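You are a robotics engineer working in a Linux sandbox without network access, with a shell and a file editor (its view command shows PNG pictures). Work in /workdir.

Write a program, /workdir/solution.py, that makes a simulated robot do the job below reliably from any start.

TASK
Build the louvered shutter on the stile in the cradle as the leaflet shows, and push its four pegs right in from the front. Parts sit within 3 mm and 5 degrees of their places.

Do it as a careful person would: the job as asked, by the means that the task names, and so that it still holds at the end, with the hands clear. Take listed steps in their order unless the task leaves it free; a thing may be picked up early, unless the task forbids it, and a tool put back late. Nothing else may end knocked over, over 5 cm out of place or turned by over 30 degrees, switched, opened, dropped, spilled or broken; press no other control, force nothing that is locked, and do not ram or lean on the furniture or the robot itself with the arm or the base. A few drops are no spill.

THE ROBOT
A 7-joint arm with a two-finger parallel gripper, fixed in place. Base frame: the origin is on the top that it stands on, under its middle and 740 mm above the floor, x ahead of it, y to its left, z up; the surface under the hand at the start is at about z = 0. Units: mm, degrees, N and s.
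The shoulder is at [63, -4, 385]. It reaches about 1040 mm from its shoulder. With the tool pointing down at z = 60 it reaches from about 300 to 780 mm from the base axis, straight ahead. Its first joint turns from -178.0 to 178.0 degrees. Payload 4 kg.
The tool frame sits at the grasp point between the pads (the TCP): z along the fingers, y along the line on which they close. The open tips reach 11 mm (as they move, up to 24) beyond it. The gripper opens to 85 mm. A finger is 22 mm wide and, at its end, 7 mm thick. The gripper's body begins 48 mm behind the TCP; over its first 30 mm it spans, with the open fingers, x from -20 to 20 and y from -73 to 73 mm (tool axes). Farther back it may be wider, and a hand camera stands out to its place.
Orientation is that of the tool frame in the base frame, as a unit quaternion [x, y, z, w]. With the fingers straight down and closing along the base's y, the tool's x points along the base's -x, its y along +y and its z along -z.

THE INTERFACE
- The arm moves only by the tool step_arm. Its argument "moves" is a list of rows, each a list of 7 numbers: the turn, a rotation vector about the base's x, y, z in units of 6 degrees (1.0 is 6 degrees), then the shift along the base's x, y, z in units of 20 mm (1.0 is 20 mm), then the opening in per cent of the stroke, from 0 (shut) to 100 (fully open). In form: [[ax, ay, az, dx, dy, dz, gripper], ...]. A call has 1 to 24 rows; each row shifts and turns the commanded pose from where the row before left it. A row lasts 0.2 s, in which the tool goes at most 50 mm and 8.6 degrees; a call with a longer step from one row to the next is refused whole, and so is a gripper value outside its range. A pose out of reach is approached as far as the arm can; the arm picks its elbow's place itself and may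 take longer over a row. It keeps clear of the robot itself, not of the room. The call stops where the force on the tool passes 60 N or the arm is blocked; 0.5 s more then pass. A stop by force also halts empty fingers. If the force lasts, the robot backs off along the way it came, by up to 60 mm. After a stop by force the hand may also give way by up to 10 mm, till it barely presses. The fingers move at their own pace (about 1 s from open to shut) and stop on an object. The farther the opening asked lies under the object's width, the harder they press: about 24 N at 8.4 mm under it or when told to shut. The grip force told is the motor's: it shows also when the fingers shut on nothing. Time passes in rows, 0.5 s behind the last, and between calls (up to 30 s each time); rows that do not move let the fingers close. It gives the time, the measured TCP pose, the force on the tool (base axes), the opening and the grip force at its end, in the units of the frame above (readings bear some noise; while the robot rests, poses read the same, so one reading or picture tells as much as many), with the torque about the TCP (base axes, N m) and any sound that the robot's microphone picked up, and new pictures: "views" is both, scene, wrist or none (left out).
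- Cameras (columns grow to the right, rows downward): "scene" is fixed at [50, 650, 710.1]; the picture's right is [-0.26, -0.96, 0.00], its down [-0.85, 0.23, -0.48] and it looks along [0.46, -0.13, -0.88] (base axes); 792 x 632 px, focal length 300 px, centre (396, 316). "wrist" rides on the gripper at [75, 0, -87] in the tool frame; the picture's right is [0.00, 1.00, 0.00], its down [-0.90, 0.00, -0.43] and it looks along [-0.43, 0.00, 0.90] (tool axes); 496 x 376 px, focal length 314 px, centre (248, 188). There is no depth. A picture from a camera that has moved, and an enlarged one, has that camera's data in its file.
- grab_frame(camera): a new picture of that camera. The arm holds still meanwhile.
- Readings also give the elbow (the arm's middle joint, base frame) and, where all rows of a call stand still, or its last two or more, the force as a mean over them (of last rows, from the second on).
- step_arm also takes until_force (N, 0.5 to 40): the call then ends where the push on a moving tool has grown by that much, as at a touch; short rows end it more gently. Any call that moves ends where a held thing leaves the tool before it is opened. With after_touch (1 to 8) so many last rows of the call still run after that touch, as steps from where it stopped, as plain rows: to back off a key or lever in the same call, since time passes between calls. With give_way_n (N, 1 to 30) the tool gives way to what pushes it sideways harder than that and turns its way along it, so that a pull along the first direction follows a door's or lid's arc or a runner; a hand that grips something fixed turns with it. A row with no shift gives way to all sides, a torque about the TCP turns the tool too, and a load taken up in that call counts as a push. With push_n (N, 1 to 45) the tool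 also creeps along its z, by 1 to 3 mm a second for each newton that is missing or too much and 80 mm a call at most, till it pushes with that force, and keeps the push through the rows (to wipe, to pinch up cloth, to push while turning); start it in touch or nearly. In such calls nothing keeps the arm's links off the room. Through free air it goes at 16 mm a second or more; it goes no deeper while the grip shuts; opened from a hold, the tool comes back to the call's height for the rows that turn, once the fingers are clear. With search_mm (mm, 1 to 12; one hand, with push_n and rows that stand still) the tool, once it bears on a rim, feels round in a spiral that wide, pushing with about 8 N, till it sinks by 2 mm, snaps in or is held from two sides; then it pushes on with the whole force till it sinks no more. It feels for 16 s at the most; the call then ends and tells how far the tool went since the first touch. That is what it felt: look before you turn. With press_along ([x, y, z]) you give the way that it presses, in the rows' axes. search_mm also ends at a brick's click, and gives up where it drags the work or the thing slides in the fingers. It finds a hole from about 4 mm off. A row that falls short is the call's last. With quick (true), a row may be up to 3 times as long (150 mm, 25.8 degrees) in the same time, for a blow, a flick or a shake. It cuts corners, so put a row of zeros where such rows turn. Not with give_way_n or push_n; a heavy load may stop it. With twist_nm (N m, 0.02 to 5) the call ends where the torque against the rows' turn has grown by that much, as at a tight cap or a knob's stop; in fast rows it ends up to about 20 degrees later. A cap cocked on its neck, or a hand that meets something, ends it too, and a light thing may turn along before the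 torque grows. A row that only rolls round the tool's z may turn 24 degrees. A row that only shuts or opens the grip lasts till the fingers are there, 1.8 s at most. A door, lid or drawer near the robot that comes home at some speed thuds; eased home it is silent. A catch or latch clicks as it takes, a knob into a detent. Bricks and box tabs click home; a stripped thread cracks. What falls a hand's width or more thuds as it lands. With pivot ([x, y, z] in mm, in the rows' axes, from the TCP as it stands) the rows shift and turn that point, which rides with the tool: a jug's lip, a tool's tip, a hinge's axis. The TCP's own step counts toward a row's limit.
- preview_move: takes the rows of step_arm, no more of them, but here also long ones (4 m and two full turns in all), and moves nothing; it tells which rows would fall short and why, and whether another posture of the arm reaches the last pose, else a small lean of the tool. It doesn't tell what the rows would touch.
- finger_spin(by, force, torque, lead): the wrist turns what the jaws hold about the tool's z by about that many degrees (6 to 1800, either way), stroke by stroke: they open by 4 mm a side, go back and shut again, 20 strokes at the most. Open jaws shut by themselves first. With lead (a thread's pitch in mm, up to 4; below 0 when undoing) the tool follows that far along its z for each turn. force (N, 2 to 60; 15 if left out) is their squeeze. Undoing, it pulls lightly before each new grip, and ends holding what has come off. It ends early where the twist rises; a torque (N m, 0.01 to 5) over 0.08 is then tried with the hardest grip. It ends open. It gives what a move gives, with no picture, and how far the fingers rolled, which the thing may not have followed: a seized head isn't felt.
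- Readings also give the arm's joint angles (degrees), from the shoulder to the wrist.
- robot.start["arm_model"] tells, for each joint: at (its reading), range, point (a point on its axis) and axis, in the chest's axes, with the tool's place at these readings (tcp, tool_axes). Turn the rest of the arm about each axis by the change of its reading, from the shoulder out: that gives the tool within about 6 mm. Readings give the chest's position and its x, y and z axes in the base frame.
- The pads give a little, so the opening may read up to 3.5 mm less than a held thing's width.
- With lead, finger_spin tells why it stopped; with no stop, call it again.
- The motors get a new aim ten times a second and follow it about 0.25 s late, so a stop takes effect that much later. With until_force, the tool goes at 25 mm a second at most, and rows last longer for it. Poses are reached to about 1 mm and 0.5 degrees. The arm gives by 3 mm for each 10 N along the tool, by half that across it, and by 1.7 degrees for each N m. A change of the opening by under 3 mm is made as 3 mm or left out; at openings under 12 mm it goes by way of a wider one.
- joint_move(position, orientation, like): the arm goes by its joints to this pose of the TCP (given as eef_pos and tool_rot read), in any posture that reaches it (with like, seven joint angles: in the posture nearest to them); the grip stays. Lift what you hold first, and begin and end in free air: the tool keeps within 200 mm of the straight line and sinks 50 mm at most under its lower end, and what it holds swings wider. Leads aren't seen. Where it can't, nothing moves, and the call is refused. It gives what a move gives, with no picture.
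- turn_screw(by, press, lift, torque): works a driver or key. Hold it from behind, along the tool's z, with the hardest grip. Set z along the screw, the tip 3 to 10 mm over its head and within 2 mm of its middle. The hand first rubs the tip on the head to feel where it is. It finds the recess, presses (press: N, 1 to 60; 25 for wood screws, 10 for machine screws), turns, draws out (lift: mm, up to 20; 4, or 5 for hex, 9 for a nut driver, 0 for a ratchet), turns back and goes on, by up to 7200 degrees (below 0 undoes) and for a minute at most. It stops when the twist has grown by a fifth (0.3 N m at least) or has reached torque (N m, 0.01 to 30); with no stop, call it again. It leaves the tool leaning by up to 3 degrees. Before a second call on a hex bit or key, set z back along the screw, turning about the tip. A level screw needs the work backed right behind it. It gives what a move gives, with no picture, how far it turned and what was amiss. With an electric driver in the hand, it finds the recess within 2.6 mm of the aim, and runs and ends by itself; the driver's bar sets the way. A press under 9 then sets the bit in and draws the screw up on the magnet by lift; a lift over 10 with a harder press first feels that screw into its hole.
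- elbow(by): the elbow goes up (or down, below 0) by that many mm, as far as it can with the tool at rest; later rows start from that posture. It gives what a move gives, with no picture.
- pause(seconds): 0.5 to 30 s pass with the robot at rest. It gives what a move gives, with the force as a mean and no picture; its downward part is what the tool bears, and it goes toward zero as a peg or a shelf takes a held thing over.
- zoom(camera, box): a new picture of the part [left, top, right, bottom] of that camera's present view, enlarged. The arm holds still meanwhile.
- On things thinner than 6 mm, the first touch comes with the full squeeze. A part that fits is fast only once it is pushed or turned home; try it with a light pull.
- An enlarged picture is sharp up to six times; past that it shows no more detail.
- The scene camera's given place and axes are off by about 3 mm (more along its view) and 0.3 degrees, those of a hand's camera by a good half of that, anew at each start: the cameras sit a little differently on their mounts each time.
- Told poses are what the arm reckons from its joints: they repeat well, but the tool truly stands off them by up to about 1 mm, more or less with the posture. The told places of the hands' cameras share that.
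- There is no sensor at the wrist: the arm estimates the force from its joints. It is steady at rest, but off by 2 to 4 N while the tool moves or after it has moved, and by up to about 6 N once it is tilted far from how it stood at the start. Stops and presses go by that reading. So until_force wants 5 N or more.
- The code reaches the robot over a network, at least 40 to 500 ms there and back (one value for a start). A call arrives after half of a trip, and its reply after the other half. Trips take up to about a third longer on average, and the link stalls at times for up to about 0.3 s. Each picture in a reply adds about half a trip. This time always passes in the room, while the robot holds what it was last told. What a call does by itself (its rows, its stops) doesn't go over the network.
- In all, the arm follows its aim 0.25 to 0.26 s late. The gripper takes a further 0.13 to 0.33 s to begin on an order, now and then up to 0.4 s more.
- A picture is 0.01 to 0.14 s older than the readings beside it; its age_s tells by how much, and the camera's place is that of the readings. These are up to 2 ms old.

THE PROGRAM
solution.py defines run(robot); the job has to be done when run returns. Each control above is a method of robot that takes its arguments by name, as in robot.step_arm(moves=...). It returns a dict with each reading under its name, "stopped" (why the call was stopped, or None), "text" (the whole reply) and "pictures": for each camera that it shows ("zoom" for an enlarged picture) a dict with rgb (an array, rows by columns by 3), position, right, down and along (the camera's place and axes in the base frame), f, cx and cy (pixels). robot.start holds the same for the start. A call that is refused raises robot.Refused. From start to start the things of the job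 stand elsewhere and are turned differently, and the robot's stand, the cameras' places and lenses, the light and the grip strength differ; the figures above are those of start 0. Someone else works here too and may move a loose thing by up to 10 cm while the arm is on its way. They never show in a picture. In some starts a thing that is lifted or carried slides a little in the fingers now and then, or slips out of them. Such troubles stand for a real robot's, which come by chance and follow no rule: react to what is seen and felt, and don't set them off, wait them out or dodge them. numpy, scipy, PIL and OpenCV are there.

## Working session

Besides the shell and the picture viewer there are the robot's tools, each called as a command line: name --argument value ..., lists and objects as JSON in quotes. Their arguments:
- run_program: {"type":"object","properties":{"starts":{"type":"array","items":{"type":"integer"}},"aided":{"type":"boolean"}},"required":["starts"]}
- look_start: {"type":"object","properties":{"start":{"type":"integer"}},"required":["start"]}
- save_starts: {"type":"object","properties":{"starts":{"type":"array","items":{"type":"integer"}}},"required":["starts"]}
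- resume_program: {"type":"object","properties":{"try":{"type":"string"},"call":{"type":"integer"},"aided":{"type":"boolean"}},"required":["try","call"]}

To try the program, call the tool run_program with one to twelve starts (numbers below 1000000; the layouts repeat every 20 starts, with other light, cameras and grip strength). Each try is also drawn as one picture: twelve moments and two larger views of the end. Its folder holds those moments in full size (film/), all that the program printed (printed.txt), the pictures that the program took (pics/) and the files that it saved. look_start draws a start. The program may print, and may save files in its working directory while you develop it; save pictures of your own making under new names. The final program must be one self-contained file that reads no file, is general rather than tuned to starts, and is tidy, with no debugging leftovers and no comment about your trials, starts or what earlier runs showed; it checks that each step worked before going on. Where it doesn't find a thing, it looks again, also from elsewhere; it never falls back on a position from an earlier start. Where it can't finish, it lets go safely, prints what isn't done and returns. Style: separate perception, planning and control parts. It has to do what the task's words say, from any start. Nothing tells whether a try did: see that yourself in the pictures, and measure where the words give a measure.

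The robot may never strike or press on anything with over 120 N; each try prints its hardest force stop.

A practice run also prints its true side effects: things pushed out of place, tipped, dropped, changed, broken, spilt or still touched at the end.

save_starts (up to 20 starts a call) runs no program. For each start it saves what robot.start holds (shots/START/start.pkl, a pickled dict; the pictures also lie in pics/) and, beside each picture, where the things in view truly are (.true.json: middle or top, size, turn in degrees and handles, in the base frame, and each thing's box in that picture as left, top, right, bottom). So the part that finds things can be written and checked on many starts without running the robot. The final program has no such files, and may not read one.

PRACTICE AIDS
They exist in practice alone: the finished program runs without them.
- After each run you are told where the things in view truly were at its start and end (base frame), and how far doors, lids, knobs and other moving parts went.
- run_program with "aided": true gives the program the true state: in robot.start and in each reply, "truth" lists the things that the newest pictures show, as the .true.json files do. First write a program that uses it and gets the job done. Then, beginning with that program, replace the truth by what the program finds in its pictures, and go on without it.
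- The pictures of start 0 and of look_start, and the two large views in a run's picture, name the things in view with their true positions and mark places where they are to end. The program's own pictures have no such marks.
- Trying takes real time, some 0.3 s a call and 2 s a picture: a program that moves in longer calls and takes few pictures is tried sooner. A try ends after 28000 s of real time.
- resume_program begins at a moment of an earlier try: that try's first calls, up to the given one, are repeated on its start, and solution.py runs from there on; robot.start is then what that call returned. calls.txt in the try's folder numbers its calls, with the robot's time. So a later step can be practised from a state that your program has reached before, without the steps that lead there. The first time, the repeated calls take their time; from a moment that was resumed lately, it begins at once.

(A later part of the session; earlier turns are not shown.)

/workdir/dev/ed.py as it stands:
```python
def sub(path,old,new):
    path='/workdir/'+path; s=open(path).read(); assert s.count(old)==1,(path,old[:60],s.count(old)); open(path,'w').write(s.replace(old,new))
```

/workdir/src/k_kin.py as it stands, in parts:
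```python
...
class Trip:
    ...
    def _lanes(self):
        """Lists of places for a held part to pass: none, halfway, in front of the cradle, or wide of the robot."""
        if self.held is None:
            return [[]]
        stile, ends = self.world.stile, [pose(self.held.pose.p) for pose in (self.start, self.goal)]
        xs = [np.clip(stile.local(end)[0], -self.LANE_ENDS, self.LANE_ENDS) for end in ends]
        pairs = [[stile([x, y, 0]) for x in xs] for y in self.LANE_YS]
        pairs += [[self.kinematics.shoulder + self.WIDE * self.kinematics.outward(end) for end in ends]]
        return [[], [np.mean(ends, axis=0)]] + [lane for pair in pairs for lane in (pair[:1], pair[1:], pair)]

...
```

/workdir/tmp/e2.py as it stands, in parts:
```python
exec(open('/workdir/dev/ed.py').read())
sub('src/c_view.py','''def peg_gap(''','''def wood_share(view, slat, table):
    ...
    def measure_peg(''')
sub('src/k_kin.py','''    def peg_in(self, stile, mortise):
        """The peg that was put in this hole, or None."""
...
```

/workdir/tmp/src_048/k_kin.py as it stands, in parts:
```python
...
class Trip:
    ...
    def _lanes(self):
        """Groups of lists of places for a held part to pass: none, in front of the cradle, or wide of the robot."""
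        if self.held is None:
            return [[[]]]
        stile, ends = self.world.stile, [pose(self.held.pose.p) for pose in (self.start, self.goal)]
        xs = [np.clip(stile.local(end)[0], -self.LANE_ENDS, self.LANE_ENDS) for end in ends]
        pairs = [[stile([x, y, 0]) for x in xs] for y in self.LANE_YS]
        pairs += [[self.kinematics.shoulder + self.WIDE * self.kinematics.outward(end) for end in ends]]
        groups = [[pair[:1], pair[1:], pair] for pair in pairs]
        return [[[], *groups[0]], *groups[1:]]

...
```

```bash
cd /workdir; cat > tmp/e.py <<'E'
exec(open('/workdir/dev/ed.py').read())
sub('src/k_kin.py','''none, halfway, in front''','''none, in front''')
sub('src/k_kin.py','''        return [[], [np.mean(ends, axis=0)]] + [lane for pair in pairs''','''        return [[]] + [lane for pair in pairs''')
E
python3 tmp/e.py; sed -n 62,92p runs/048_start68/log.txt | cut -c1-60,150-260 --output-delimiter=' ' | head -0; sed -n 62,86p runs/048_start68/log.txt | sed 's/the force on the tool changed.*got//' | cut -c1-170; echo; sed -n 252,292p runs/048_start74/log.txt | sed 's/the force on the tool changed.*got//' | cut -c1-170; echo; sed -n 208,238p runs/048_start78/log.txt | sed 's/the force on the tool changed.*got//' | cut -c1-170
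```

```text
[142 303] opening 40.0 -> 40.9 grip 0.0
[147 318] fit lying slat [ 0.51 -0.72  0.  ] rv [ 0.    0.   -1.91] sup 0.45 end 0.24 n 55
[147 318] PRINT slat 3: the slat is not where it was
[166 361] fit lying slat [-0.04  0.04 -0.03] rv [-0.16  0.04  0.02] sup 0.74 end 0.63 n 265
[166 361] stray slat [ 160. -411.   31.] 3 ('[ 158.01 -414.36   33.78] rv [  2.03 -26.62  41.96]', array([0.65, 0.64, 0.42]), array([-0.4 , -0.19,  0.9 ]))
[166 361] survey [('slat', [158.0, -414.0, 34.0])] missing []
[170 376] fit lying slat [-2.22  2.63 -4.15] rv [-3.06 -0.41  0.43] sup 0.94 end 0.84 n 116
[172 380] feel 0.3 err [ 0.1 -0.7  0.6] F [-0.2 -3.3  0.4] T [0.2, 0.16, -0.18]
[173 382] opening 0 -> 32.5 grip 29.8
[180 398] fit held slat [ 0.52 -1.   -0.09] rv [-0.6  -0.68  0.46] sup 0.83 end 0.72 n 80
[182 399] fit held slat [ 8.98  0.06 -0.03] rv [-0.   -0.12  0.09] sup 0.95 end 1.00 n 53
[182 399] fit built lower stile [-0.6  -1.32  1.69] rv [ 0.    0.   -0.02] sup 0.89 end 1.00 n 67
[185 404] STOP stopped in row 3:  F [-1.4, -2.1, -1.5]
[185 404] feel 15.1 err [ 1.4  0.3 15.9] F [-1.4 -2.1 -1.5] T [0.3, 0.16, -0.22]
[188 405] fit held slat [ 9.01 -0.02  0.32] rv [-0.   -0.05 -0.16] sup 0.88 end 1.00 n 49
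[188 405] fit built lower stile [-0.72 -1.22  1.47] rv [-0.    0.   -0.07] sup 0.91 end 1.00 n 67
[191 410] STOP stopped in row 5:  F [0.9, -2.9, -0.1]
[192 412] STOP stopped in row 3:  F [1.3, -1.8, 0.5]
[192 412] feel 6.1 err [0.4 0.8 6.8] F [ 1.3 -1.8  0.5] T [0.14, 0.36, -0.12]
[195 414] fit held slat [-17.75   0.21   0.  ] rv [-1.    0.16  0.08] sup 0.94 end 0.80 n 58
[195 414] fit built lower stile [-0.74 -1.06  1.04] rv [-0.    0.   -0.09] sup 0.90 end 1.00 n 94
[198 418] STOP stopped in row 3:  F [1.3, -3.0, 3.4]
[198 418] feel 23.9 err [ 6.9 -4.7 40.6] F [ 1.3 -3.   3.4] T [0.39, 0.35, -0.2]
[199 419] PRINT slat 3: the slat does not go in
[201 420] fit held slat [ 0.17 -0.39 -0.33] rv [-0.54  0.21 -0.01] sup 0.94 end 0.85 n 90

[607 1330] wood 1.0 seen 21
[607 1330] wood 1.0 seen 21
[607 1330] wood 1.0 seen 21
[607 1330] wood 1.0 seen 21
[607 1330] wood 1.0 seen 21
[607 1330] wood 1.0 seen 21
[614 1355] fit lying upper stile [1.09 0.23 0.  ] rv [ 0.    0.   -0.03] sup 0.99 end 1.00 n 394
[615 1358] feel -0.1 err [-0.3 -0.4  0.6] F [ 0.  -2.2 -1.3] T [0.46, 0.15, 0.02]
[616 1360] opening 0 -> 30.0 grip 39.1
[619 1366] fit held upper stile [-0.   -0.19 -0.65] rv [ 0.1  -0.08 -0.16] sup 0.98 end 1.00 n 60
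[619 1366] fit built rail [-0.05 -0.4  -0.17] rv [-0.  0.  0.] sup 0.95 end 0.98 n 83
[621 1368] fit held upper stile [ 0.    0.21 -4.84] rv [-0.12 -0.76  0.03] sup 0.94 end 1.00 n 67
[621 1368] fit built rail [ 0.23 -0.27  0.43] rv [0.02 0.   0.  ] sup 0.90 end 0.93 n 110
[630 1389] STOP stopped in row 5:  F [-4.5, 0.4, -2.2]
[631 1390] STOP stopped in row 3:  F [-3.4, 1.4, -3.0]
[632 1392] STOP stopped in row 3:  F [-4.1, 1.0, -3.8]
[632 1392] feel 30.3 err [-5.3  6.5 30.2] F [-4.1  1.  -3.8] T [0.46, -0.08, 0.5]
[632 1392] lower_stile 28.2
[635 1395] STOP stopped in row 4:  F [-2.9, 2.0, -2.1]
[636 1397] STOP stopped in row 3:  F [-3.7, -1.3, -3.7]
[636 1397] feel 31.1 err [-7.   8.7 30.4] F [-3.7 -1.3 -3.7] T [0.51, -0.2, 0.24]
[636 1397] lower_stile 28.9
[639 1400] STOP stopped in row 4:  F [-1.0, -0.7, -2.1]
[640 1402] STOP stopped in row 3:  F [-1.3, -1.3, -2.8]
[640 1402] feel 33.0 err [-4.4  6.7 32.2] F [-1.3 -1.3 -2.8] T [0.21, -0.07, -0.1]
[640 1402] lower_stile 31.0
[643 1405] STOP stopped in row 3:  F [-2.8, -1.4, -0.4]
[644 1407] STOP stopped in row 3:  F [-2.8, -1.0, -1.1]
[644 1407] feel 33.0 err [-5.   6.3 32.5] F [-2.8 -1.  -1.1] T [-0.02, -0.27, 0.11]
[644 1407] lower_stile 31.0
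[647 1410] STOP stopped in row 3:  F [-2.6, -1.0, -2.4]
[647 1410] feel 33.1 err [-5.   6.4 33.1] F [-2.6 -1.  -2.4] T [0.16, -0.19, -0.17]
[647 1410] lower_stile 31.1
[650 1414] STOP stopped in row 4:  F [-3.3, -1.3, -2.4]
[650 1414] feel 33.2 err [-3.5  4.9 32.8] F [-3.3 -1.3 -2.4] T [0.14, -0.07, 0.01]
[650 1414] lower_stile 31.2
[653 1418] STOP stopped in row 3:  F [-1.5, -1.8, -2.0]
[654 1420] STOP stopped in row 3:  F [-2.7, -1.0, -1.4]
[654 1420] feel 33.2 err [-4.8  6.4 33.6] F [-2.7 -1.  -1.4] T [0.13, -0.09, 0.07]
[654 1420] lower_stile 31.2
[655 1421] PRINT upper stile: the upper stile does not go on

[467 834] fit built lower stile [0.04 0.49 0.19] rv [-0.    0.   -0.01] sup 1.00 end 1.00 n 16
[470 839] feel -1.0 err [-0.2  0.6  0. ] F [-0.4 -0.7 -0.9] T [0.15, 0.06, -0.09]
[471 840] feel 0.3 err [ 0.1  0.5 -0.5] F [-1.3 -1.8 -1. ] T [0.16, -0.1, -0.08]
[472 841] opening 21.0 -> 21.3 grip 0.1
[477 849] feel 8.0 err [ 5.4 -5.7 -0.2] F [ 5.8 -5.9 -0.4] T [-0.15, -0.36, -0.19]
[478 850] poke -0.0
[478 850] ===== peg 2
[482 856] fit lying peg [-1.25  0.49 -0.  ] rv [ 0.    0.   -0.01] sup 0.91 end 0.88 n 84
[483 858] feel 0.1 err [-0.3 -0.2  0.1] F [-1.7 -1.3  0.4] T [0.17, -0.23, -0.1]
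[484 860] opening 0 -> 16.0 grip 21.8
[490 866] fit held peg [-5.24  0.8   4.93] rv [0.14 2.89 0.51] sup 0.95 end 0.91 n 39
[490 866] fit built lower stile [-0.31  0.27 -0.39] rv [0. 0. 0.] sup 1.00 end 1.00 n 16
[493 870] feel 11.5 err [ 10.4 -10.7   4.2] F [  9.4 -12.5   2. ] T [-0.15, -0.5, -0.13]
[494 872] feel -0.8 err [  9.4 -10.5   3.5] F [  9.6 -13.1   0.2] T [-0.04, -0.39, -0.09]
[497 874] fit held peg [-10.38  -0.    -1.13] rv [ 0.13  4.17 -0.47] sup 0.94 end 1.00 n 29
[497 874] fit built lower stile [-0.04 -0.39 -0.31] rv [-0.  0. -0.] sup 1.00 end 1.00 n 16
[500 878] feel -2.3 err [0.8 0.  0.8] F [-0.8 -1.6  1.6] T [0.15, -0.12, -0.08]
[501 879] feel 1.9 err [ 2.1 -1.4  0.9] F [ 2.7 -2.9  1.3] T [0.02, -0.03, -0.04]
[504 881] fit held peg [-2.24 -0.28  1.3 ] rv [ 0.17 -2.73 -0.18] sup 0.95 end 0.92 n 41
[504 881] fit built lower stile [ 0.37 -0.01  0.13] rv [-0. -0.  0.] sup 1.00 end 1.00 n 16
[507 885] feel 7.9 err [10.1 -9.3  3.2] F [ 11.6 -12.3   0.4] T [-0.2, -0.43, -0.09]
[508 886] feel -3.7 err [ 7.8 -6.5  3. ] F [ 8.7 -9.8  3. ] T [0.0, -0.27, -0.06]
[511 888] fit held peg [-7.57  0.07 -4.11] rv [-0.22 -0.14  0.05] sup 0.84 end 1.00 n 32
[511 888] fit built lower stile [ 0.2   0.71 -0.41] rv [0.   0.   0.01] sup 1.00 end 1.00 n 16
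[514 893] feel 9.3 err [ 7.5 -6.3  4.3] F [ 5.1 -8.5  2.8] T [0.06, -0.38, -0.19]
[515 894] feel 2.9 err [ 9.8 -8.   5.5] F [  7.5 -10.1   4.7] T [-0.09, -0.46, -0.07]
[518 896] fit held peg [-2.35 -0.22  2.18] rv [ 0.02 17.41  1.32] sup 0.91 end 1.00 n 39
[518 896] fit built lower stile [ 0.24 -0.   -0.37] rv [0. 0. 0.] sup 1.00 end 1.00 n 16
[521 900] feel 8.3 err [ 6.3 -5.6  2.1] F [ 6.2 -9.5  0.8] T [0.13, -0.25, -0.11]
[522 901] feel 4.8 err [ 9.6 -9.   2.4] F [ 12.  -13.4  -0.8] T [-0.02, -0.36, -0.11]
[523 902] PRINT peg 2: the peg does not go in
```

```bash
cd /workdir; sed -n '/^class Trip/,$p' src/k_kin.py | head -62; awk 'length>120{print FILENAME":"FNR": "length}' src/*.py; OMP_NUM_THREADS=1 python3 dev/dry.py 0.15 3 5 12 > tmp/dry_a.txt 2>&1 & OMP_NUM_THREADS=1 python3 dev/dry.py 0.15 3 0 8 > tmp/dry_b.txt 2>&1; wait; bash dev/dsum.sh tmp/dry_a.txt tmp/dry_b.txt; grep -h "LAYOUT\|high" tmp/dry_[ab].txt; dev/build.sh 'pass'
```

```text
class Trip:
    """The way of the hand to a goal: straight up, across by its joints, and straight down.

    A held part is kept low, over the table and away from the shutter, in case it slips. It is given
    room to droop in the fingers, beside the shutter and above the layer in which a moved part may
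    lie unseen. A tight margin adds to the risk of a route.
    """

    MARGINS = ((22.0, 2, 0.0), (22.0, 1, 6.0), (12.0, 1, 14.0), (12.0, 0, 24.0))  # Room, droops, added risk.
    LOOSE_LAYER = 36.0
    LEVELS = (0, 64, 85, 115, 150, 195, 245, 300, 360, 430)
    LANE_ENDS, LANE_YS, WIDE = 290.0, (-135.0, -175.0), 460.0

    def __init__(self, planner, start, joints, goal, opening, held):
        self.planner, self.kinematics, self.world = planner, planner.kinematics, planner.world
        self.opening, self.held, self.skin = opening, held, laden_skin(opening, held)
        self.start, self.first = start, joints
        self.goal, self.last = goal, self.kinematics.posture(goal, joints)[0]
        if self.last is None:
            raise Setback("a pose is out of reach")
        droop = 0.0 if held is None else 0.45 * np.linalg.norm(held.pose.p)
        self.load = np.empty((0, 3)) if held is None else held.pose(held.kind.skin)
        self.obstacles, self.shutter = self.world.solid(), self.world.shutter()
        self.layer = TABLE.at(Pose((self.LOOSE_LAYER + droop) * EZ))
        self.droop = np.array([0, 0, droop if droop > 15 else 0])
        self.rooms = [self._clearances(pose) - 2 for pose in (start, goal)]

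    def stations(self):
        """Poses with their joint angles along the safest route, from the top of the rise to that of the descent."""
        least, best = np.inf, None
        for level in self.LEVELS:
            ends = zip((self.start, self.goal), (self.first, self.last), self.rooms)
            tops = [self._raised(*end, level) for end in ends]
            routes = [self._route(*tops, lane) for lane in self._lanes()] if all(tops) else []
            routes = sorted(filter(None, routes), key=lambda route: route[0])
            if routes and routes[0][0] >= least:
                break
            for risk, stations, steps in routes:
                risk += self._tightness(steps, least - risk)
                if risk < least:
                    least, best = risk, stations
        if best is None:
            raise Setback("no clear route")
        return best

    def _lanes(self):
        """Lists of places for a held part to pass: none, in front of the cradle, or wide of the robot."""
        if self.held is None:
            return [[]]
        stile, ends = self.world.stile, [pose(self.held.pose.p) for pose in (self.start, self.goal)]
        xs = [np.clip(stile.local(end)[0], -self.LANE_ENDS, self.LANE_ENDS) for end in ends]
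        pairs = [[stile([x, y, 0]) for x in xs] for y in self.LANE_YS]
        pairs += [[self.kinematics.shoulder + self.WIDE * self.kinematics.outward(end) for end in ends]]
        return [[]] + [lane for pair in pairs for lane in (pair[:1], pair[1:], pair)]

    def _raised(self, pose, joints, room, level):
        """A pose above a level, with its joints, to which a clear line leads up from an end of the trip; or None.

        It lies in, out or aside, and leans outward, as the arm's reach and the things nearby demand.
        """
        if level - pose(self.skin)[:, 2].min() < 1:
            return pose, joints
4 of 4


     21 the slat slipped out of the fingers
      5 the peg slipped out of the fingers
      2 the upper stile slipped out of the fingers
LAYOUT 5 OK 54s 643
  ^ high trip peg [67. 63.] 158 from [238. 101.] to [294.  -3.]
LAYOUT 12 OK 58s 731
  ^ high trip upper stile [ 67. 238.] 291 from [-449.    6.] to [-199.  -50.]
  ^ high trip peg [67. 37.] 209 from [158.  95.] to [-172.  -74.]
  ^ high trip peg [67. 37.] 253 from [167. 142.] to [172. -74.]
  ^ high trip peg [ 67. 195.] 253 from [226. 130.] to [-172.  -74.]
  ^ high trip peg [67. 63.] 203 from [263. -49.] to [196. 136.]
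  ^ high trip peg [ 67. 195.] 253 from [196. 136.] to [172. -74.]
LAYOUT 0 OK 45s 604
LAYOUT 8 OK 56s 646
  ^ high trip upper stile [ 67. 238.] 295 from [-235.  -62.] to [-145.  -50.]
  ^ high trip peg [62. 63.] 158 from [ 178. -166.] to [264.  26.]
```

run_program --starts '[81,82,83,84,85,86,87,88,89,90,91,92]'

```text
start 81: the program ran to its end; ended at 1316 s after 667 calls; force stops 0; side effects: none; picture: runs/049_start81/film.png
truly, at the start (base frame, mm): upper shutter stile middle [10.0, -273.0, 18.0], turned 128.0 degrees; tenoned shutter rail middle [694.0, 165.0, 15.0], turned 40.0 degrees; tenoned shutter rail middle [751.0, 242.0, 15.0], turned 53.0 degrees; louver slat middle [227.0, -310.0, 15.0], turned 45.0 degrees; louver slat middle [269.0, -239.0, 15.0], turned 46.0 degrees; louver slat middle [317.0, -204.0, 15.0], turned 45.0 degrees; louver slat middle [340.0, -149.0, 15.0], turned 45.0 degrees; louver slat middle [411.0, -132.0, 15.0], turned 43.0 degrees; louver slat middle [448.0, -83.0, 15.0], turned 45.0 degrees; louver slat middle [479.0, -32.0, 15.0], turned 46.0 degrees; louver slat middle [540.0, -1.0, 15.0], turned 42.0 degrees; louver slat middle [572.0, 47.0, 15.0], turned 42.0 degrees; louver slat middle [641.0, 107.0, 15.0], turned 51.0 degrees; square walnut peg middle [548.0, 203.0, 8.0], turned -145.0 degrees; square walnut peg middle [547.0, 300.0, 8.0], turned 25.0 degrees; square walnut peg middle [605.0, 267.0, 8.0], turned 39.0 degrees
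truly, at the end (base frame, mm): upper shutter stile middle [336.0, 32.0, 196.0], turned -135.0 degrees; tenoned shutter rail middle [457.0, 154.0, 116.0], turned 45.0 degrees; tenoned shutter rail middle [214.0, -90.0, 116.0], turned 45.0 degrees; louver slat middle [244.0, -61.0, 116.0], turned -100.0 degrees; louver slat middle [264.0, -40.0, 116.0], turned -100.0 degrees; louver slat middle [285.0, -20.0, 116.0], turned -100.0 degrees; louver slat middle [305.0, 1.0, 116.0], turned -100.0 degrees; louver slat middle [326.0, 22.0, 116.0], turned -100.0 degrees; louver slat middle [346.0, 42.0, 116.0], turned -100.0 degrees; louver slat middle [428.0, 124.0, 116.0], turned 80.0 degrees; louver slat middle [367.0, 63.0, 116.0], turned -100.0 degrees; louver slat middle [387.0, 83.0, 116.0], turned -100.0 degrees; louver slat middle [408.0, 103.0, 116.0], turned 80.0 degrees; square walnut peg middle [222.0, -97.0, 195.0], turned 45.0 degrees; square walnut peg middle [465.0, 146.0, 37.0], turned 45.0 degrees; square walnut peg middle [222.0, -97.0, 37.0], turned 45.0 degrees
slat 8: the slat slipped out of the fingers
slat 9: the slat slipped out of the fingers
slat 9: the slat slipped out of the fingers
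calls 667 time 1316.1

start 82: the program ran to its end; ended at 1177 s after 629 calls; force stops 0; side effects: none; picture: runs/049_start82/film.png
truly, at the start (base frame, mm): upper shutter stile middle [245.0, -168.0, 18.0], turned -174.0 degrees; tenoned shutter rail middle [474.0, 578.0, 15.0], turned 86.0 degrees; tenoned shutter rail middle [436.0, 670.0, 15.0], turned 91.0 degrees; louver slat middle [400.0, -74.0, 12.0], turned 100.0 degrees; louver slat middle [470.0, -7.0, 15.0], turned 89.0 degrees; louver slat middle [489.0, 86.0, 15.0], turned 91.0 degrees; louver slat middle [470.0, 144.0, 15.0], turned 89.0 degrees; louver slat middle [478.0, 201.0, 15.0], turned 90.0 degrees; louver slat middle [478.0, 262.0, 15.0], turned 96.0 degrees; louver slat middle [483.0, 328.0, 15.0], turned 89.0 degrees; louver slat middle [475.0, 384.0, 15.0], turned 87.0 degrees; louver slat middle [484.0, 446.0, 15.0], turned 88.0 degrees; louver slat middle [475.0, 514.0, 15.0], turned 88.0 degrees; square walnut peg middle [270.0, 517.0, 8.0], turned 134.0 degrees; square walnut peg middle [357.0, 519.0, 8.0], turned 71.0 degrees; square walnut peg middle [234.0, 576.0, 8.0], turned 66.0 degrees
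truly, at the end (base frame, mm): upper shutter stile middle [315.0, 261.0, 196.0], turned -90.0 degrees; tenoned shutter rail middle [315.0, 433.0, 116.0], turned 90.0 degrees; tenoned shutter rail middle [315.0, 89.0, 116.0], turned 90.0 degrees; louver slat middle [315.0, 159.0, 116.0], turned -55.0 degrees; louver slat middle [315.0, 130.0, 116.0], turned -55.0 degrees; louver slat middle [315.0, 188.0, 116.0], turned -55.0 degrees; louver slat middle [315.0, 217.0, 116.0], turned 125.0 degrees; louver slat middle [315.0, 246.0, 116.0], turned -55.0 degrees; louver slat middle [315.0, 275.0, 116.0], turned -55.0 degrees; louver slat middle [315.0, 304.0, 116.0], turned -55.0 degrees; louver slat middle [315.0, 333.0, 116.0], turned -55.0 degrees; louver slat middle [315.0, 362.0, 116.0], turned -55.0 degrees; louver slat middle [315.0, 391.0, 116.0], turned -55.0 degrees; square walnut peg middle [325.0, 89.0, 37.0], turned 90.0 degrees; square walnut peg middle [325.0, 433.0, 37.0], turned 90.0 degrees; square walnut peg middle [325.0, 89.0, 195.0], turned 90.0 degrees
slat 4: the slat slipped out of the fingers
slat 5: the slat slipped out of the fingers
peg 3: the peg slipped out of the fingers
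calls 629 time 1176.9

start 83: the program ran to its end; ended at 1050 s after 587 calls; force stops 0; side effects: none; picture: runs/049_start83/film.png
truly, at the start (base frame, mm): upper shutter stile middle [178.0, -327.0, 18.0], turned 125.0 degrees; tenoned shutter rail middle [766.0, 123.0, 15.0], turned 53.0 degrees; tenoned shutter rail middle [856.0, 204.0, 15.0], turned 37.0 degrees; louver slat middle [323.0, -341.0, 15.0], turned 40.0 degrees; louver slat middle [331.0, -231.0, 12.0], turned 39.0 degrees; louver slat middle [435.0, -255.0, 15.0], turned 44.0 degrees; louver slat middle [466.0, -182.0, 15.0], turned 46.0 degrees; louver slat middle [508.0, -154.0, 15.0], turned 44.0 degrees; louver slat middle [536.0, -110.0, 15.0], turned 45.0 degrees; louver slat middle [593.0, -77.0, 15.0], turned 37.0 degrees; louver slat middle [637.0, -24.0, 15.0], turned 49.0 degrees; louver slat middle [690.0, 7.0, 15.0], turned 48.0 degrees; louver slat middle [706.0, 68.0, 15.0], turned 43.0 degrees; square walnut peg middle [635.0, 197.0, 8.0], turned 51.0 degrees; square walnut peg middle [580.0, 289.0, 8.0], turned 87.0 degrees; square walnut peg middle [649.0, 326.0, 8.0], turned 45.0 degrees
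truly, at the end (base frame, mm): upper shutter stile middle [442.0, -3.0, 196.0], turned -135.0 degrees; tenoned shutter rail middle [320.0, -125.0, 116.0], turned 45.0 degrees; tenoned shutter rail middle [564.0, 119.0, 116.0], turned 45.0 degrees; louver slat middle [350.0, -96.0, 116.0], turned -100.0 degrees; louver slat middle [391.0, -54.0, 116.0], turned -100.0 degrees; louver slat middle [370.0, -75.0, 116.0], turned -100.0 degrees; louver slat middle [411.0, -34.0, 116.0], turned -100.0 degrees; louver slat middle [432.0, -14.0, 116.0], turned -100.0 degrees; louver slat middle [453.0, 7.0, 116.0], turned -100.0 degrees; louver slat middle [473.0, 27.0, 116.0], turned -100.0 degrees; louver slat middle [493.0, 48.0, 116.0], turned -100.0 degrees; louver slat middle [514.0, 68.0, 116.0], turned -100.0 degrees; louver slat middle [535.0, 89.0, 116.0], turned -100.0 degrees; square walnut peg middle [328.0, -132.0, 37.0], turned 45.0 degrees; square walnut peg middle [571.0, 111.0, 37.0], turned 45.0 degrees; square walnut peg middle [328.0, -132.0, 195.0], turned 45.0 degrees
calls 587 time 1049.5

start 84: the program ran to its end; ended at 1193 s after 655 calls; force stops 0; side effects: none; picture: runs/049_start84/film.png
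truly, at the start (base frame, mm): upper shutter stile middle [286.0, -146.0, 18.0], turned 170.0 degrees; tenoned shutter rail middle [458.0, 601.0, 15.0], turned 102.0 degrees; tenoned shutter rail middle [478.0, 691.0, 15.0], turned 87.0 degrees; louver slat middle [396.0, -47.0, 12.0], turned 87.0 degrees; louver slat middle [479.0, 20.0, 15.0], turned 100.0 degrees; louver slat middle [468.0, 80.0, 15.0], turned 90.0 degrees; louver slat middle [490.0, 144.0, 15.0], turned 94.0 degrees; louver slat middle [476.0, 203.0, 15.0], turned 90.0 degrees; louver slat middle [489.0, 252.0, 15.0], turned 89.0 degrees; louver slat middle [476.0, 324.0, 15.0], turned 85.0 degrees; louver slat middle [468.0, 380.0, 15.0], turned 90.0 degrees; louver slat middle [467.0, 435.0, 15.0], turned 90.0 degrees; louver slat middle [472.0, 498.0, 15.0], turned 91.0 degrees; square walnut peg middle [226.0, 433.0, 8.0], turned -69.0 degrees; square walnut peg middle [339.0, 493.0, 8.0], turned 99.0 degrees; square walnut peg middle [235.0, 631.0, 8.0], turned 113.0 degrees
truly, at the end (base frame, mm): upper shutter stile middle [315.0, 259.0, 196.0], turned -90.0 degrees; tenoned shutter rail middle [315.0, 88.0, 116.0], turned 90.0 degrees; tenoned shutter rail middle [315.0, 431.0, 116.0], turned 90.0 degrees; louver slat middle [315.0, 129.0, 116.0], turned -55.0 degrees; louver slat middle [315.0, 187.0, 116.0], turned -55.0 degrees; louver slat middle [315.0, 216.0, 116.0], turned -55.0 degrees; louver slat middle [315.0, 158.0, 116.0], turned -55.0 degrees; louver slat middle [315.0, 361.0, 116.0], turned -55.0 degrees; louver slat middle [315.0, 390.0, 116.0], turned -55.0 degrees; louver slat middle [315.0, 245.0, 116.0], turned -55.0 degrees; louver slat middle [315.0, 274.0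, 116.0], turned -55.0 degrees; louver slat middle [315.0, 303.0, 116.0], turned -55.0 degrees; louver slat middle [315.0, 332.0, 116.0], turned -55.0 degrees; square walnut peg middle [325.0, 432.0, 37.0], turned 90.0 degrees; square walnut peg middle [325.0, 432.0, 195.0], turned 90.0 degrees; square walnut peg middle [325.0, 87.0, 195.0], turned 90.0 degrees
peg 1: the fingers missed the peg
calls 655 time 1192.8

start 85: the program ran to its end; ended at 929 s after 447 calls; force stops 0; side effects: shutter stile1 is still touched; picture: runs/049_start85/film.png
truly, at the start (base frame, mm): upper shutter stile middle [-1.0, -242.0, 18.0], turned 142.0 degrees; tenoned shutter rail middle [660.0, 146.0, 15.0], turned 41.0 degrees; tenoned shutter rail middle [745.0, 235.0, 15.0], turned 13.0 degrees; louver slat middle [216.0, -334.0, 13.0], turned 59.0 degrees; louver slat middle [237.0, -254.0, 15.0], turned 45.0 degrees; louver slat middle [306.0, -228.0, 15.0], turned 39.0 degrees; louver slat middle [347.0, -144.0, 15.0], turned 47.0 degrees; louver slat middle [399.0, -118.0, 15.0], turned 42.0 degrees; louver slat middle [429.0, -68.0, 15.0], turned 45.0 degrees; louver slat middle [474.0, -31.0, 15.0], turned 44.0 degrees; louver slat middle [538.0, -14.0, 15.0], turned 44.0 degrees; louver slat middle [578.0, 49.0, 15.0], turned 51.0 degrees; louver slat middle [614.0, 93.0, 15.0], turned 44.0 degrees; square walnut peg middle [401.0, 242.0, 8.0], turned 69.0 degrees; square walnut peg middle [425.0, 282.0, 8.0], turned 38.0 degrees; square walnut peg middle [521.0, 220.0, 8.0], turned 67.0 degrees
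truly, at the end (base frame, mm): upper shutter stile middle [269.0, -105.0, 238.0], turned -135.0 degrees; tenoned shutter rail middle [214.0, -89.0, 116.0], turned 45.0 degrees; tenoned shutter rail middle [458.0, 154.0, 116.0], turned -136.0 degrees; louver slat middle [243.0, -60.0, 116.0], turned -100.0 degrees; louver slat middle [264.0, -39.0, 116.0], turned -100.0 degrees; louver slat middle [288.0, -20.0, 116.0], turned -100.0 degrees; louver slat middle [308.0, 1.0, 116.0], turned -100.0 degrees; louver slat middle [325.0, 22.0, 116.0], turned -100.0 degrees; louver slat middle [342.0, 43.0, 116.0], turned -100.0 degrees; louver slat middle [385.0, 84.0, 116.0], turned 80.0 degrees; louver slat middle [363.0, 63.0, 116.0], turned -100.0 degrees; louver slat middle [430.0, 124.0, 116.0], turned -100.0 degrees; louver slat middle [406.0, 104.0, 116.0], turned 80.0 degrees; square walnut peg middle [401.0, 242.0, 8.0], turned 69.0 degrees; square walnut peg middle [425.0, 282.0, 8.0], turned 38.0 degrees; square walnut peg middle [521.0, 220.0, 8.0], turned 67.0 degrees
Traceback (most recent call last):
  File "solution.py", line 2593, in run
    if not builder.attempt(name,step): print('FAILED at',name); break
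           ~~~~~~~~~~~~~~~^^^^^^^^^^^
  File "solution.py", line 2437, in attempt
    step()
    ~~~~^^
  File "solution.py", line 2325, in set_upper_stile
    seen = self.sight_rails(seat)
  File "solution.py", line 2281, in sight_rails
    shifts.append((self.locate(rail, arm.view()).p - rail.pose.p) * [1, 1, 0])
                   ~~~~~~~~~~~^^^^^^^^^^^^^^^^^^
  File "solution.py", line 2202, in locate
    if not self.porter.check_hold(view):
           ~~~~~~~~~~~~~~~~~~~~~~^^^^^^
  File "solution.py", line 2140, in check_hold
    fit = fit_held([view], arm.held, arm.pose, self.world.solid())
  File "solution.py", line 2512, in g
    r=f(*a,**k); after(r,*a,**k); return r
  File "solution.py", line 740, in fit_held
    fits.append(Fit(views, held.kind, guess, freedom, (4.0, 1.5, 0.7), obstacles, contrast=contrast))
                ~~~^^^^^^^^^^^^^^^^^^^^^^^^^^^^^^^^^^^^^^^^^^^^^^^^^^^^^^^^^^^^^^^^^^^^^^^^^^^^^^^^^
  File "solution.py", line 580, in __init__
    self.matches = [EdgeMatches(view, kind, self.pose, reach, obstacles, **look) for view in views]
                    ~~~~~~~~~~~^^^^^^^^^^^^^^^^^^^^^^^^^^^^^^^^^^^^^^^^^^^^^^^^^
  File "solution.py", line 517, in __init__
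    outline = outline.where(view.shows(pose(outline.points), obstacles + kind.solid.at(pose)))
                            ~~~~~~~~~~^^^^^^^^^^^^^^^^^^^^^^^^^^^^^^^^^^^^^^^^^^^^^^^^^^^^^^^
  File "solution.py", line 499, in shows
    clear = self.sample(self.clear, pixels[None])[0] > 0.99
            ~~~~~~~~~~~^^^^^^^^^^^^^^^^^^^^^^^^^^
  File "solution.py", line 494, in sample
    return cv2.remap(image, grid[..., 0], grid[..., 1], cv2.INTER_LINEAR, borderMode=cv2.BORDER_REPLICATE)
           ~~~~~~~~~^^^^^^^^^^^^^^^^^^^^^^^^^^^^^^^^^^^^^^^^^^^^^^^^^^^^^^^^^^^^^^^^^^^^^^^^^^^^^^^^^^^^^^
cv2.error: OpenCV(4.12.0) /io/opencv/modules/imgproc/src/imgwarp.cpp:1703: error: (-215:Assertion failed) !_map1.empty() in function 'remap'


calls 447 time 928.0

start 86: the program ran to its end; ended at 1403 s after 699 calls; force stops 0; side effects: none; picture: runs/049_start86/film.png
truly, at the start (base frame, mm): upper shutter stile middle [42.0, -305.0, 18.0], turned 135.0 degrees; tenoned shutter rail middle [760.0, 96.0, 15.0], turned 49.0 degrees; tenoned shutter rail middle [825.0, 172.0, 15.0], turned 53.0 degrees; louver slat middle [247.0, -385.0, 3.0], turned 43.0 degrees; louver slat middle [236.0, -288.0, 10.0], turned 44.0 degrees; louver slat middle [376.0, -293.0, 15.0], turned 45.0 degrees; louver slat middle [414.0, -243.0, 15.0], turned 41.0 degrees; louver slat middle [468.0, -175.0, 15.0], turned 42.0 degrees; louver slat middle [518.0, -143.0, 15.0], turned 47.0 degrees; louver slat middle [558.0, -100.0, 15.0], turned 46.0 degrees; louver slat middle [594.0, -51.0, 15.0], turned 50.0 degrees; louver slat middle [639.0, -12.0, 15.0], turned 43.0 degrees; louver slat middle [707.0, 39.0, 15.0], turned 57.0 degrees; square walnut peg middle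 [544.0, 196.0, 8.0], turned -115.0 degrees; square walnut peg middle [579.0, 251.0, 8.0], turned -87.0 degrees; square walnut peg middle [614.0, 197.0, 8.0], turned -120.0 degrees
truly, at the end (base frame, mm): upper shutter stile middle [407.0, -38.0, 196.0], turned -135.0 degrees; tenoned shutter rail middle [528.0, 83.0, 116.0], turned 45.0 degrees; tenoned shutter rail middle [285.0, -160.0, 116.0], turned 45.0 degrees; louver slat middle [355.0, -90.0, 116.0], turned -100.0 degrees; louver slat middle [315.0, -131.0, 116.0], turned -100.0 degrees; louver slat middle [335.0, -111.0, 116.0], turned -100.0 degrees; louver slat middle [376.0, -70.0, 116.0], turned 80.0 degrees; louver slat middle [417.0, -28.0, 116.0], turned 80.0 degrees; louver slat middle [396.0, -49.0, 116.0], turned -100.0 degrees; louver slat middle [437.0, -8.0, 116.0], turned 80.0 degrees; louver slat middle [458.0, 13.0, 116.0], turned 80.0 degrees; louver slat middle [478.0, 33.0, 116.0], turned 80.0 degrees; louver slat middle [499.0, 54.0, 116.0], turned -100.0 degrees; square walnut peg middle [536.0, 76.0, 195.0], turned 45.0 degrees; square walnut peg middle [293.0, -167.0, 195.0], turned 45.0 degrees; square walnut peg middle [293.0, -168.0, 37.0], turned 45.0 degrees
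slat 1: the slat has shifted in the fingers
slat 8: the slat slipped out of the fingers
calls 699 time 1402.4

start 87: the program ran to its end; ended at 1757 s after 775 calls; force stops 0; side effects: shutter stile1 on the floor; picture: runs/049_start87/film.png
truly, at the start (base frame, mm): upper shutter stile middle [141.0, -212.0, 18.0], turned 159.0 degrees; tenoned shutter rail middle [272.0, 545.0, 15.0], turned 84.0 degrees; tenoned shutter rail middle [301.0, 649.0, 15.0], turned 85.0 degrees; louver slat middle [308.0, -90.0, 15.0], turned 93.0 degrees; louver slat middle [335.0, -30.0, 15.0], turned 84.0 degrees; louver slat middle [318.0, 30.0, 15.0], turned 90.0 degrees; louver slat middle [311.0, 100.0, 15.0], turned 90.0 degrees; louver slat middle [327.0, 153.0, 15.0], turned 88.0 degrees; louver slat middle [335.0, 219.0, 15.0], turned 90.0 degrees; louver slat middle [316.0, 269.0, 15.0], turned 91.0 degrees; louver slat middle [304.0, 322.0, 15.0], turned 86.0 degrees; louver slat middle [307.0, 387.0, 15.0], turned 94.0 degrees; louver slat middle [320.0, 462.0, 15.0], turned 83.0 degrees; square walnut peg middle [153.0, 473.0, 8.0], turned 103.0 degrees; square walnut peg middle [141.0, 539.0, 8.0], turned 87.0 degrees; square walnut peg middle [144.0, 607.0, 8.0], turned -40.0 degrees
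truly, at the end (base frame, mm): upper shutter stile middle [854.0, 360.0, -725.0], turned -99.0 degrees; tenoned shutter rail middle [165.0, -67.0, 41.0], turned 90.0 degrees; tenoned shutter rail middle [164.0, 383.0, 116.0], turned 90.0 degrees; louver slat middle [165.0, 167.0, 116.0], turned -55.0 degrees; louver slat middle [165.0, 108.0, 116.0], turned 125.0 degrees; louver slat middle [165.0, 137.0, 116.0], turned 125.0 degrees; louver slat middle [165.0, 196.0, 116.0], turned -55.0 degrees; louver slat middle [168.0, 82.0, 116.0], turned -55.0 degrees; louver slat middle [165.0, 225.0, 116.0], turned 125.0 degrees; louver slat middle [165.0, 254.0, 116.0], turned -55.0 degrees; louver slat middle [164.0, 283.0, 116.0], turned -55.0 degrees; louver slat middle [164.0, 312.0, 116.0], turned 125.0 degrees; louver slat middle [164.0, 341.0, 116.0], turned -55.0 degrees; square walnut peg middle [153.0, 473.0, 8.0], turned 103.0 degrees; square walnut peg middle [141.0, 539.0, 8.0], turned 87.0 degrees; square walnut peg middle [144.0, 607.0, 8.0], turned -40.0 degrees
upper stile: the upper stile does not go on
upper stile: the upper stile is not where it was
upper stile: the upper stile is not where it was
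upper stile: the upper stile is not where it was
upper stile: no way to take the upper stile
upper stile: no way to take the upper stile
upper stile: no way to take the upper stile
upper stile: no way to take the upper stile
upper stile: no way to take the upper stile
upper stile: no way to take the upper stile
FAILED at upper stile
calls 775 time 1756.3

start 88: the program ran to its end; ended at 1172 s after 633 calls; force stops 0; side effects: none; picture: runs/049_start88/film.png
truly, at the start (base frame, mm): upper shutter stile middle [112.0, -325.0, 18.0], turned 135.0 degrees; tenoned shutter rail middle [743.0, 104.0, 15.0], turned 58.0 degrees; tenoned shutter rail middle [826.0, 208.0, 15.0], turned 43.0 degrees; louver slat middle [257.0, -315.0, 13.0], turned 53.0 degrees; louver slat middle [333.0, -294.0, 15.0], turned 46.0 degrees; louver slat middle [403.0, -290.0, 15.0], turned 44.0 degrees; louver slat middle [440.0, -233.0, 15.0], turned 43.0 degrees; louver slat middle [464.0, -176.0, 15.0], turned 40.0 degrees; louver slat middle [525.0, -152.0, 15.0], turned 48.0 degrees; louver slat middle [561.0, -107.0, 15.0], turned 45.0 degrees; louver slat middle [581.0, -51.0, 15.0], turned 43.0 degrees; louver slat middle [639.0, -20.0, 15.0], turned 44.0 degrees; louver slat middle [674.0, 37.0, 15.0], turned 33.0 degrees; square walnut peg middle [595.0, 163.0, 8.0], turned -46.0 degrees; square walnut peg middle [629.0, 207.0, 8.0], turned 41.0 degrees; square walnut peg middle [683.0, 280.0, 8.0], turned 49.0 degrees
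truly, at the end (base frame, mm): upper shutter stile middle [407.0, -39.0, 196.0], turned -135.0 degrees; tenoned shutter rail middle [285.0, -160.0, 116.0], turned 45.0 degrees; tenoned shutter rail middle [528.0, 83.0, 116.0], turned 45.0 degrees; louver slat middle [499.0, 54.0, 116.0], turned -100.0 degrees; louver slat middle [335.0, -110.0, 116.0], turned -100.0 degrees; louver slat middle [314.0, -131.0, 116.0], turned -100.0 degrees; louver slat middle [355.0, -90.0, 116.0], turned -100.0 degrees; louver slat middle [376.0, -69.0, 116.0], turned -100.0 degrees; louver slat middle [396.0, -49.0, 116.0], turned -100.0 degrees; louver slat middle [417.0, -29.0, 116.0], turned -100.0 degrees; louver slat middle [437.0, -8.0, 116.0], turned -100.0 degrees; louver slat middle [458.0, 12.0, 116.0], turned 80.0 degrees; louver slat middle [478.0, 33.0, 116.0], turned 80.0 degrees; square walnut peg middle [293.0, -167.0, 195.0], turned 45.0 degrees; square walnut peg middle [292.0, -168.0, 37.0], turned 45.0 degrees; square walnut peg middle [536.0, 76.0, 37.0], turned 45.0 degrees
calls 633 time 1171.8

start 89: the program ran to its end; ended at 1536 s after 777 calls; force stops 0; side effects: none; picture: runs/049_start89/film.png
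truly, at the start (base frame, mm): upper shutter stile middle [289.0, -178.0, 18.0], turned -178.0 degrees; tenoned shutter rail middle [436.0, 596.0, 15.0], turned 96.0 degrees; tenoned shutter rail middle [474.0, 707.0, 15.0], turned 101.0 degrees; louver slat middle [437.0, -105.0, 3.0], turned 85.0 degrees; louver slat middle [405.0, 9.0, 13.0], turned 96.0 degrees; louver slat middle [450.0, 84.0, 15.0], turned 85.0 degrees; louver slat middle [453.0, 145.0, 15.0], turned 94.0 degrees; louver slat middle [453.0, 203.0, 15.0], turned 90.0 degrees; louver slat middle [459.0, 265.0, 15.0], turned 85.0 degrees; louver slat middle [468.0, 320.0, 15.0], turned 89.0 degrees; louver slat middle [472.0, 379.0, 15.0], turned 94.0 degrees; louver slat middle [480.0, 433.0, 15.0], turned 91.0 degrees; louver slat middle [455.0, 494.0, 15.0], turned 89.0 degrees; square walnut peg middle [214.0, 399.0, 8.0], turned 122.0 degrees; square walnut peg middle [264.0, 546.0, 8.0], turned 95.0 degrees; square walnut peg middle [312.0, 707.0, 8.0], turned 60.0 degrees
truly, at the end (base frame, mm): upper shutter stile middle [315.0, 260.0, 196.0], turned -90.0 degrees; tenoned shutter rail middle [315.0, 432.0, 116.0], turned 90.0 degrees; tenoned shutter rail middle [315.0, 88.0, 116.0], turned 90.0 degrees; louver slat middle [315.0, 362.0, 116.0], turned -55.0 degrees; louver slat middle [315.0, 159.0, 116.0], turned -55.0 degrees; louver slat middle [315.0, 129.0, 116.0], turned -55.0 degrees; louver slat middle [315.0, 187.0, 116.0], turned -55.0 degrees; louver slat middle [315.0, 391.0, 116.0], turned -55.0 degrees; louver slat middle [315.0, 245.0, 116.0], turned 125.0 degrees; louver slat middle [315.0, 216.0, 116.0], turned -55.0 degrees; louver slat middle [315.0, 303.0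, 116.0], turned -55.0 degrees; louver slat middle [315.0, 275.0, 116.0], turned 125.0 degrees; louver slat middle [315.0, 333.0, 116.0], turned 125.0 degrees; square walnut peg middle [326.0, 432.0, 195.0], turned 90.0 degrees; square walnut peg middle [325.0, 88.0, 37.0], turned 90.0 degrees; square walnut peg middle [325.0, 432.0, 37.0], turned 90.0 degrees
slat 4: the slat slipped out of the fingers
slat 10: the slat slipped out of the fingers
peg 3: the peg slipped out of the fingers
calls 777 time 1535.4

start 90: the program ran to its end; ended at 1150 s after 629 calls; force stops 0; side effects: none; picture: runs/049_start90/film.png
truly, at the start (base frame, mm): upper shutter stile middle [178.0, -199.0, 18.0], turned -169.0 degrees; tenoned shutter rail middle [417.0, 575.0, 15.0], turned 97.0 degrees; tenoned shutter rail middle [385.0, 710.0, 15.0], turned 86.0 degrees; louver slat middle [351.0, -72.0, 12.0], turned 113.0 degrees; louver slat middle [402.0, 29.0, 15.0], turned 87.0 degrees; louver slat middle [418.0, 80.0, 15.0], turned 90.0 degrees; louver slat middle [421.0, 134.0, 15.0], turned 95.0 degrees; louver slat middle [438.0, 210.0, 15.0], turned 91.0 degrees; louver slat middle [434.0, 265.0, 15.0], turned 93.0 degrees; louver slat middle [430.0, 324.0, 15.0], turned 93.0 degrees; louver slat middle [418.0, 380.0, 15.0], turned 90.0 degrees; louver slat middle [412.0, 441.0, 15.0], turned 91.0 degrees; louver slat middle [423.0, 493.0, 15.0], turned 89.0 degrees; square walnut peg middle [166.0, 493.0, 8.0], turned -68.0 degrees; square walnut peg middle [226.0, 586.0, 8.0], turned 59.0 degrees; square walnut peg middle [165.0, 632.0, 8.0], turned 97.0 degrees
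truly, at the end (base frame, mm): upper shutter stile middle [265.0, 260.0, 196.0], turned -90.0 degrees; tenoned shutter rail middle [265.0, 88.0, 116.0], turned 90.0 degrees; tenoned shutter rail middle [264.0, 433.0, 116.0], turned 90.0 degrees; louver slat middle [265.0, 130.0, 116.0], turned -55.0 degrees; louver slat middle [265.0, 159.0, 116.0], turned -55.0 degrees; louver slat middle [265.0, 188.0, 116.0], turned -55.0 degrees; louver slat middle [265.0, 217.0, 116.0], turned -55.0 degrees; louver slat middle [265.0, 246.0, 116.0], turned -55.0 degrees; louver slat middle [265.0, 275.0, 116.0], turned -55.0 degrees; louver slat middle [265.0, 304.0, 116.0], turned -55.0 degrees; louver slat middle [265.0, 333.0, 116.0], turned -55.0 degrees; louver slat middle [265.0, 362.0, 116.0], turned 125.0 degrees; louver slat middle [265.0, 391.0, 116.0], turned -55.0 degrees; square walnut peg middle [275.0, 88.0, 195.0], turned 90.0 degrees; square walnut peg middle [275.0, 432.0, 37.0], turned 90.0 degrees; square walnut peg middle [275.0, 89.0, 37.0], turned -90.0 degrees
peg 1: the peg slipped out of the fingers
calls 629 time 1149.5

start 91: the program ran to its end; ended at 1089 s after 607 calls; force stops 0; side effects: none; picture: runs/049_start91/film.png
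truly, at the start (base frame, mm): upper shutter stile middle [277.0, -193.0, 18.0], turned 170.0 degrees; tenoned shutter rail middle [448.0, 581.0, 15.0], turned 83.0 degrees; tenoned shutter rail middle [460.0, 727.0, 15.0], turned 100.0 degrees; louver slat middle [455.0, -58.0, 15.0], turned 85.0 degrees; louver slat middle [455.0, 0.0, 15.0], turned 89.0 degrees; louver slat middle [451.0, 71.0, 15.0], turned 91.0 degrees; louver slat middle [454.0, 123.0, 15.0], turned 89.0 degrees; louver slat middle [475.0, 204.0, 15.0], turned 89.0 degrees; louver slat middle [468.0, 264.0, 15.0], turned 87.0 degrees; louver slat middle [468.0, 320.0, 15.0], turned 89.0 degrees; louver slat middle [476.0, 382.0, 15.0], turned 96.0 degrees; louver slat middle [468.0, 440.0, 15.0], turned 92.0 degrees; louver slat middle [477.0, 492.0, 15.0], turned 89.0 degrees; square walnut peg middle [322.0, 510.0, 8.0], turned -42.0 degrees; square walnut peg middle [309.0, 611.0, 8.0], turned 99.0 degrees; square walnut peg middle [300.0, 669.0, 8.0], turned 9.0 degrees
truly, at the end (base frame, mm): upper shutter stile middle [315.0, 260.0, 196.0], turned -90.0 degrees; tenoned shutter rail middle [315.0, 88.0, 116.0], turned 90.0 degrees; tenoned shutter rail middle [315.0, 432.0, 116.0], turned 90.0 degrees; louver slat middle [315.0, 129.0, 116.0], turned 125.0 degrees; louver slat middle [315.0, 158.0, 116.0], turned -55.0 degrees; louver slat middle [315.0, 187.0, 116.0], turned -55.0 degrees; louver slat middle [315.0, 216.0, 116.0], turned -55.0 degrees; louver slat middle [315.0, 245.0, 116.0], turned -55.0 degrees; louver slat middle [315.0, 275.0, 116.0], turned -55.0 degrees; louver slat middle [315.0, 303.0, 116.0], turned -55.0 degrees; louver slat middle [315.0, 332.0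, 116.0], turned -55.0 degrees; louver slat middle [315.0, 362.0, 116.0], turned 125.0 degrees; louver slat middle [315.0, 391.0, 116.0], turned -55.0 degrees; square walnut peg middle [325.0, 432.0, 195.0], turned 90.0 degrees; square walnut peg middle [325.0, 432.0, 37.0], turned 90.0 degrees; square walnut peg middle [325.0, 88.0, 37.0], turned 90.0 degrees
calls 607 time 1088.6

start 92: the program ran to its end; ended at 1355 s after 676 calls; force stops 0; side effects: none; picture: runs/049_start92/film.png
truly, at the start (base frame, mm): upper shutter stile middle [314.0, -104.0, 18.0], turned -158.0 degrees; tenoned shutter rail middle [462.0, 698.0, 15.0], turned 83.0 degrees; tenoned shutter rail middle [446.0, 786.0, 15.0], turned 80.0 degrees; louver slat middle [351.0, 30.0, 9.0], turned 95.0 degrees; louver slat middle [463.0, 111.0, 15.0], turned 92.0 degrees; louver slat middle [462.0, 179.0, 15.0], turned 90.0 degrees; louver slat middle [452.0, 238.0, 15.0], turned 87.0 degrees; louver slat middle [447.0, 294.0, 15.0], turned 92.0 degrees; louver slat middle [452.0, 362.0, 15.0], turned 94.0 degrees; louver slat middle [464.0, 417.0, 15.0], turned 90.0 degrees; louver slat middle [446.0, 480.0, 15.0], turned 88.0 degrees; louver slat middle [482.0, 540.0, 15.0], turned 87.0 degrees; louver slat middle [463.0, 602.0, 15.0], turned 92.0 degrees; square walnut peg middle [226.0, 530.0, 8.0], turned -27.0 degrees; square walnut peg middle [341.0, 589.0, 8.0], turned 97.0 degrees; square walnut peg middle [251.0, 652.0, 8.0], turned 101.0 degrees
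truly, at the end (base frame, mm): upper shutter stile middle [315.0, 360.0, 196.0], turned 90.0 degrees; tenoned shutter rail middle [315.0, 188.0, 116.0], turned 90.0 degrees; tenoned shutter rail middle [314.0, 532.0, 116.0], turned -90.0 degrees; louver slat middle [315.0, 491.0, 116.0], turned 125.0 degrees; louver slat middle [315.0, 229.0, 116.0], turned 125.0 degrees; louver slat middle [315.0, 462.0, 116.0], turned 125.0 degrees; louver slat middle [315.0, 259.0, 116.0], turned -55.0 degrees; louver slat middle [315.0, 288.0, 116.0], turned -55.0 degrees; louver slat middle [315.0, 317.0, 116.0], turned 125.0 degrees; louver slat middle [315.0, 345.0, 116.0], turned 125.0 degrees; louver slat middle [315.0, 375.0, 116.0], turned -55.0 degrees; louver slat middle [315.0, 404.0, 116.0], turned 125.0 degrees; louver slat middle [315.0, 432.0, 116.0], turned 125.0 degrees; square walnut peg middle [325.0, 188.0, 37.0], turned 90.0 degrees; square walnut peg middle [324.0, 532.0, 195.0], turned 90.0 degrees; square walnut peg middle [325.0, 532.0, 37.0], turned 90.0 degrees
peg 2: the peg is not where it was
calls 676 time 1354.2
```

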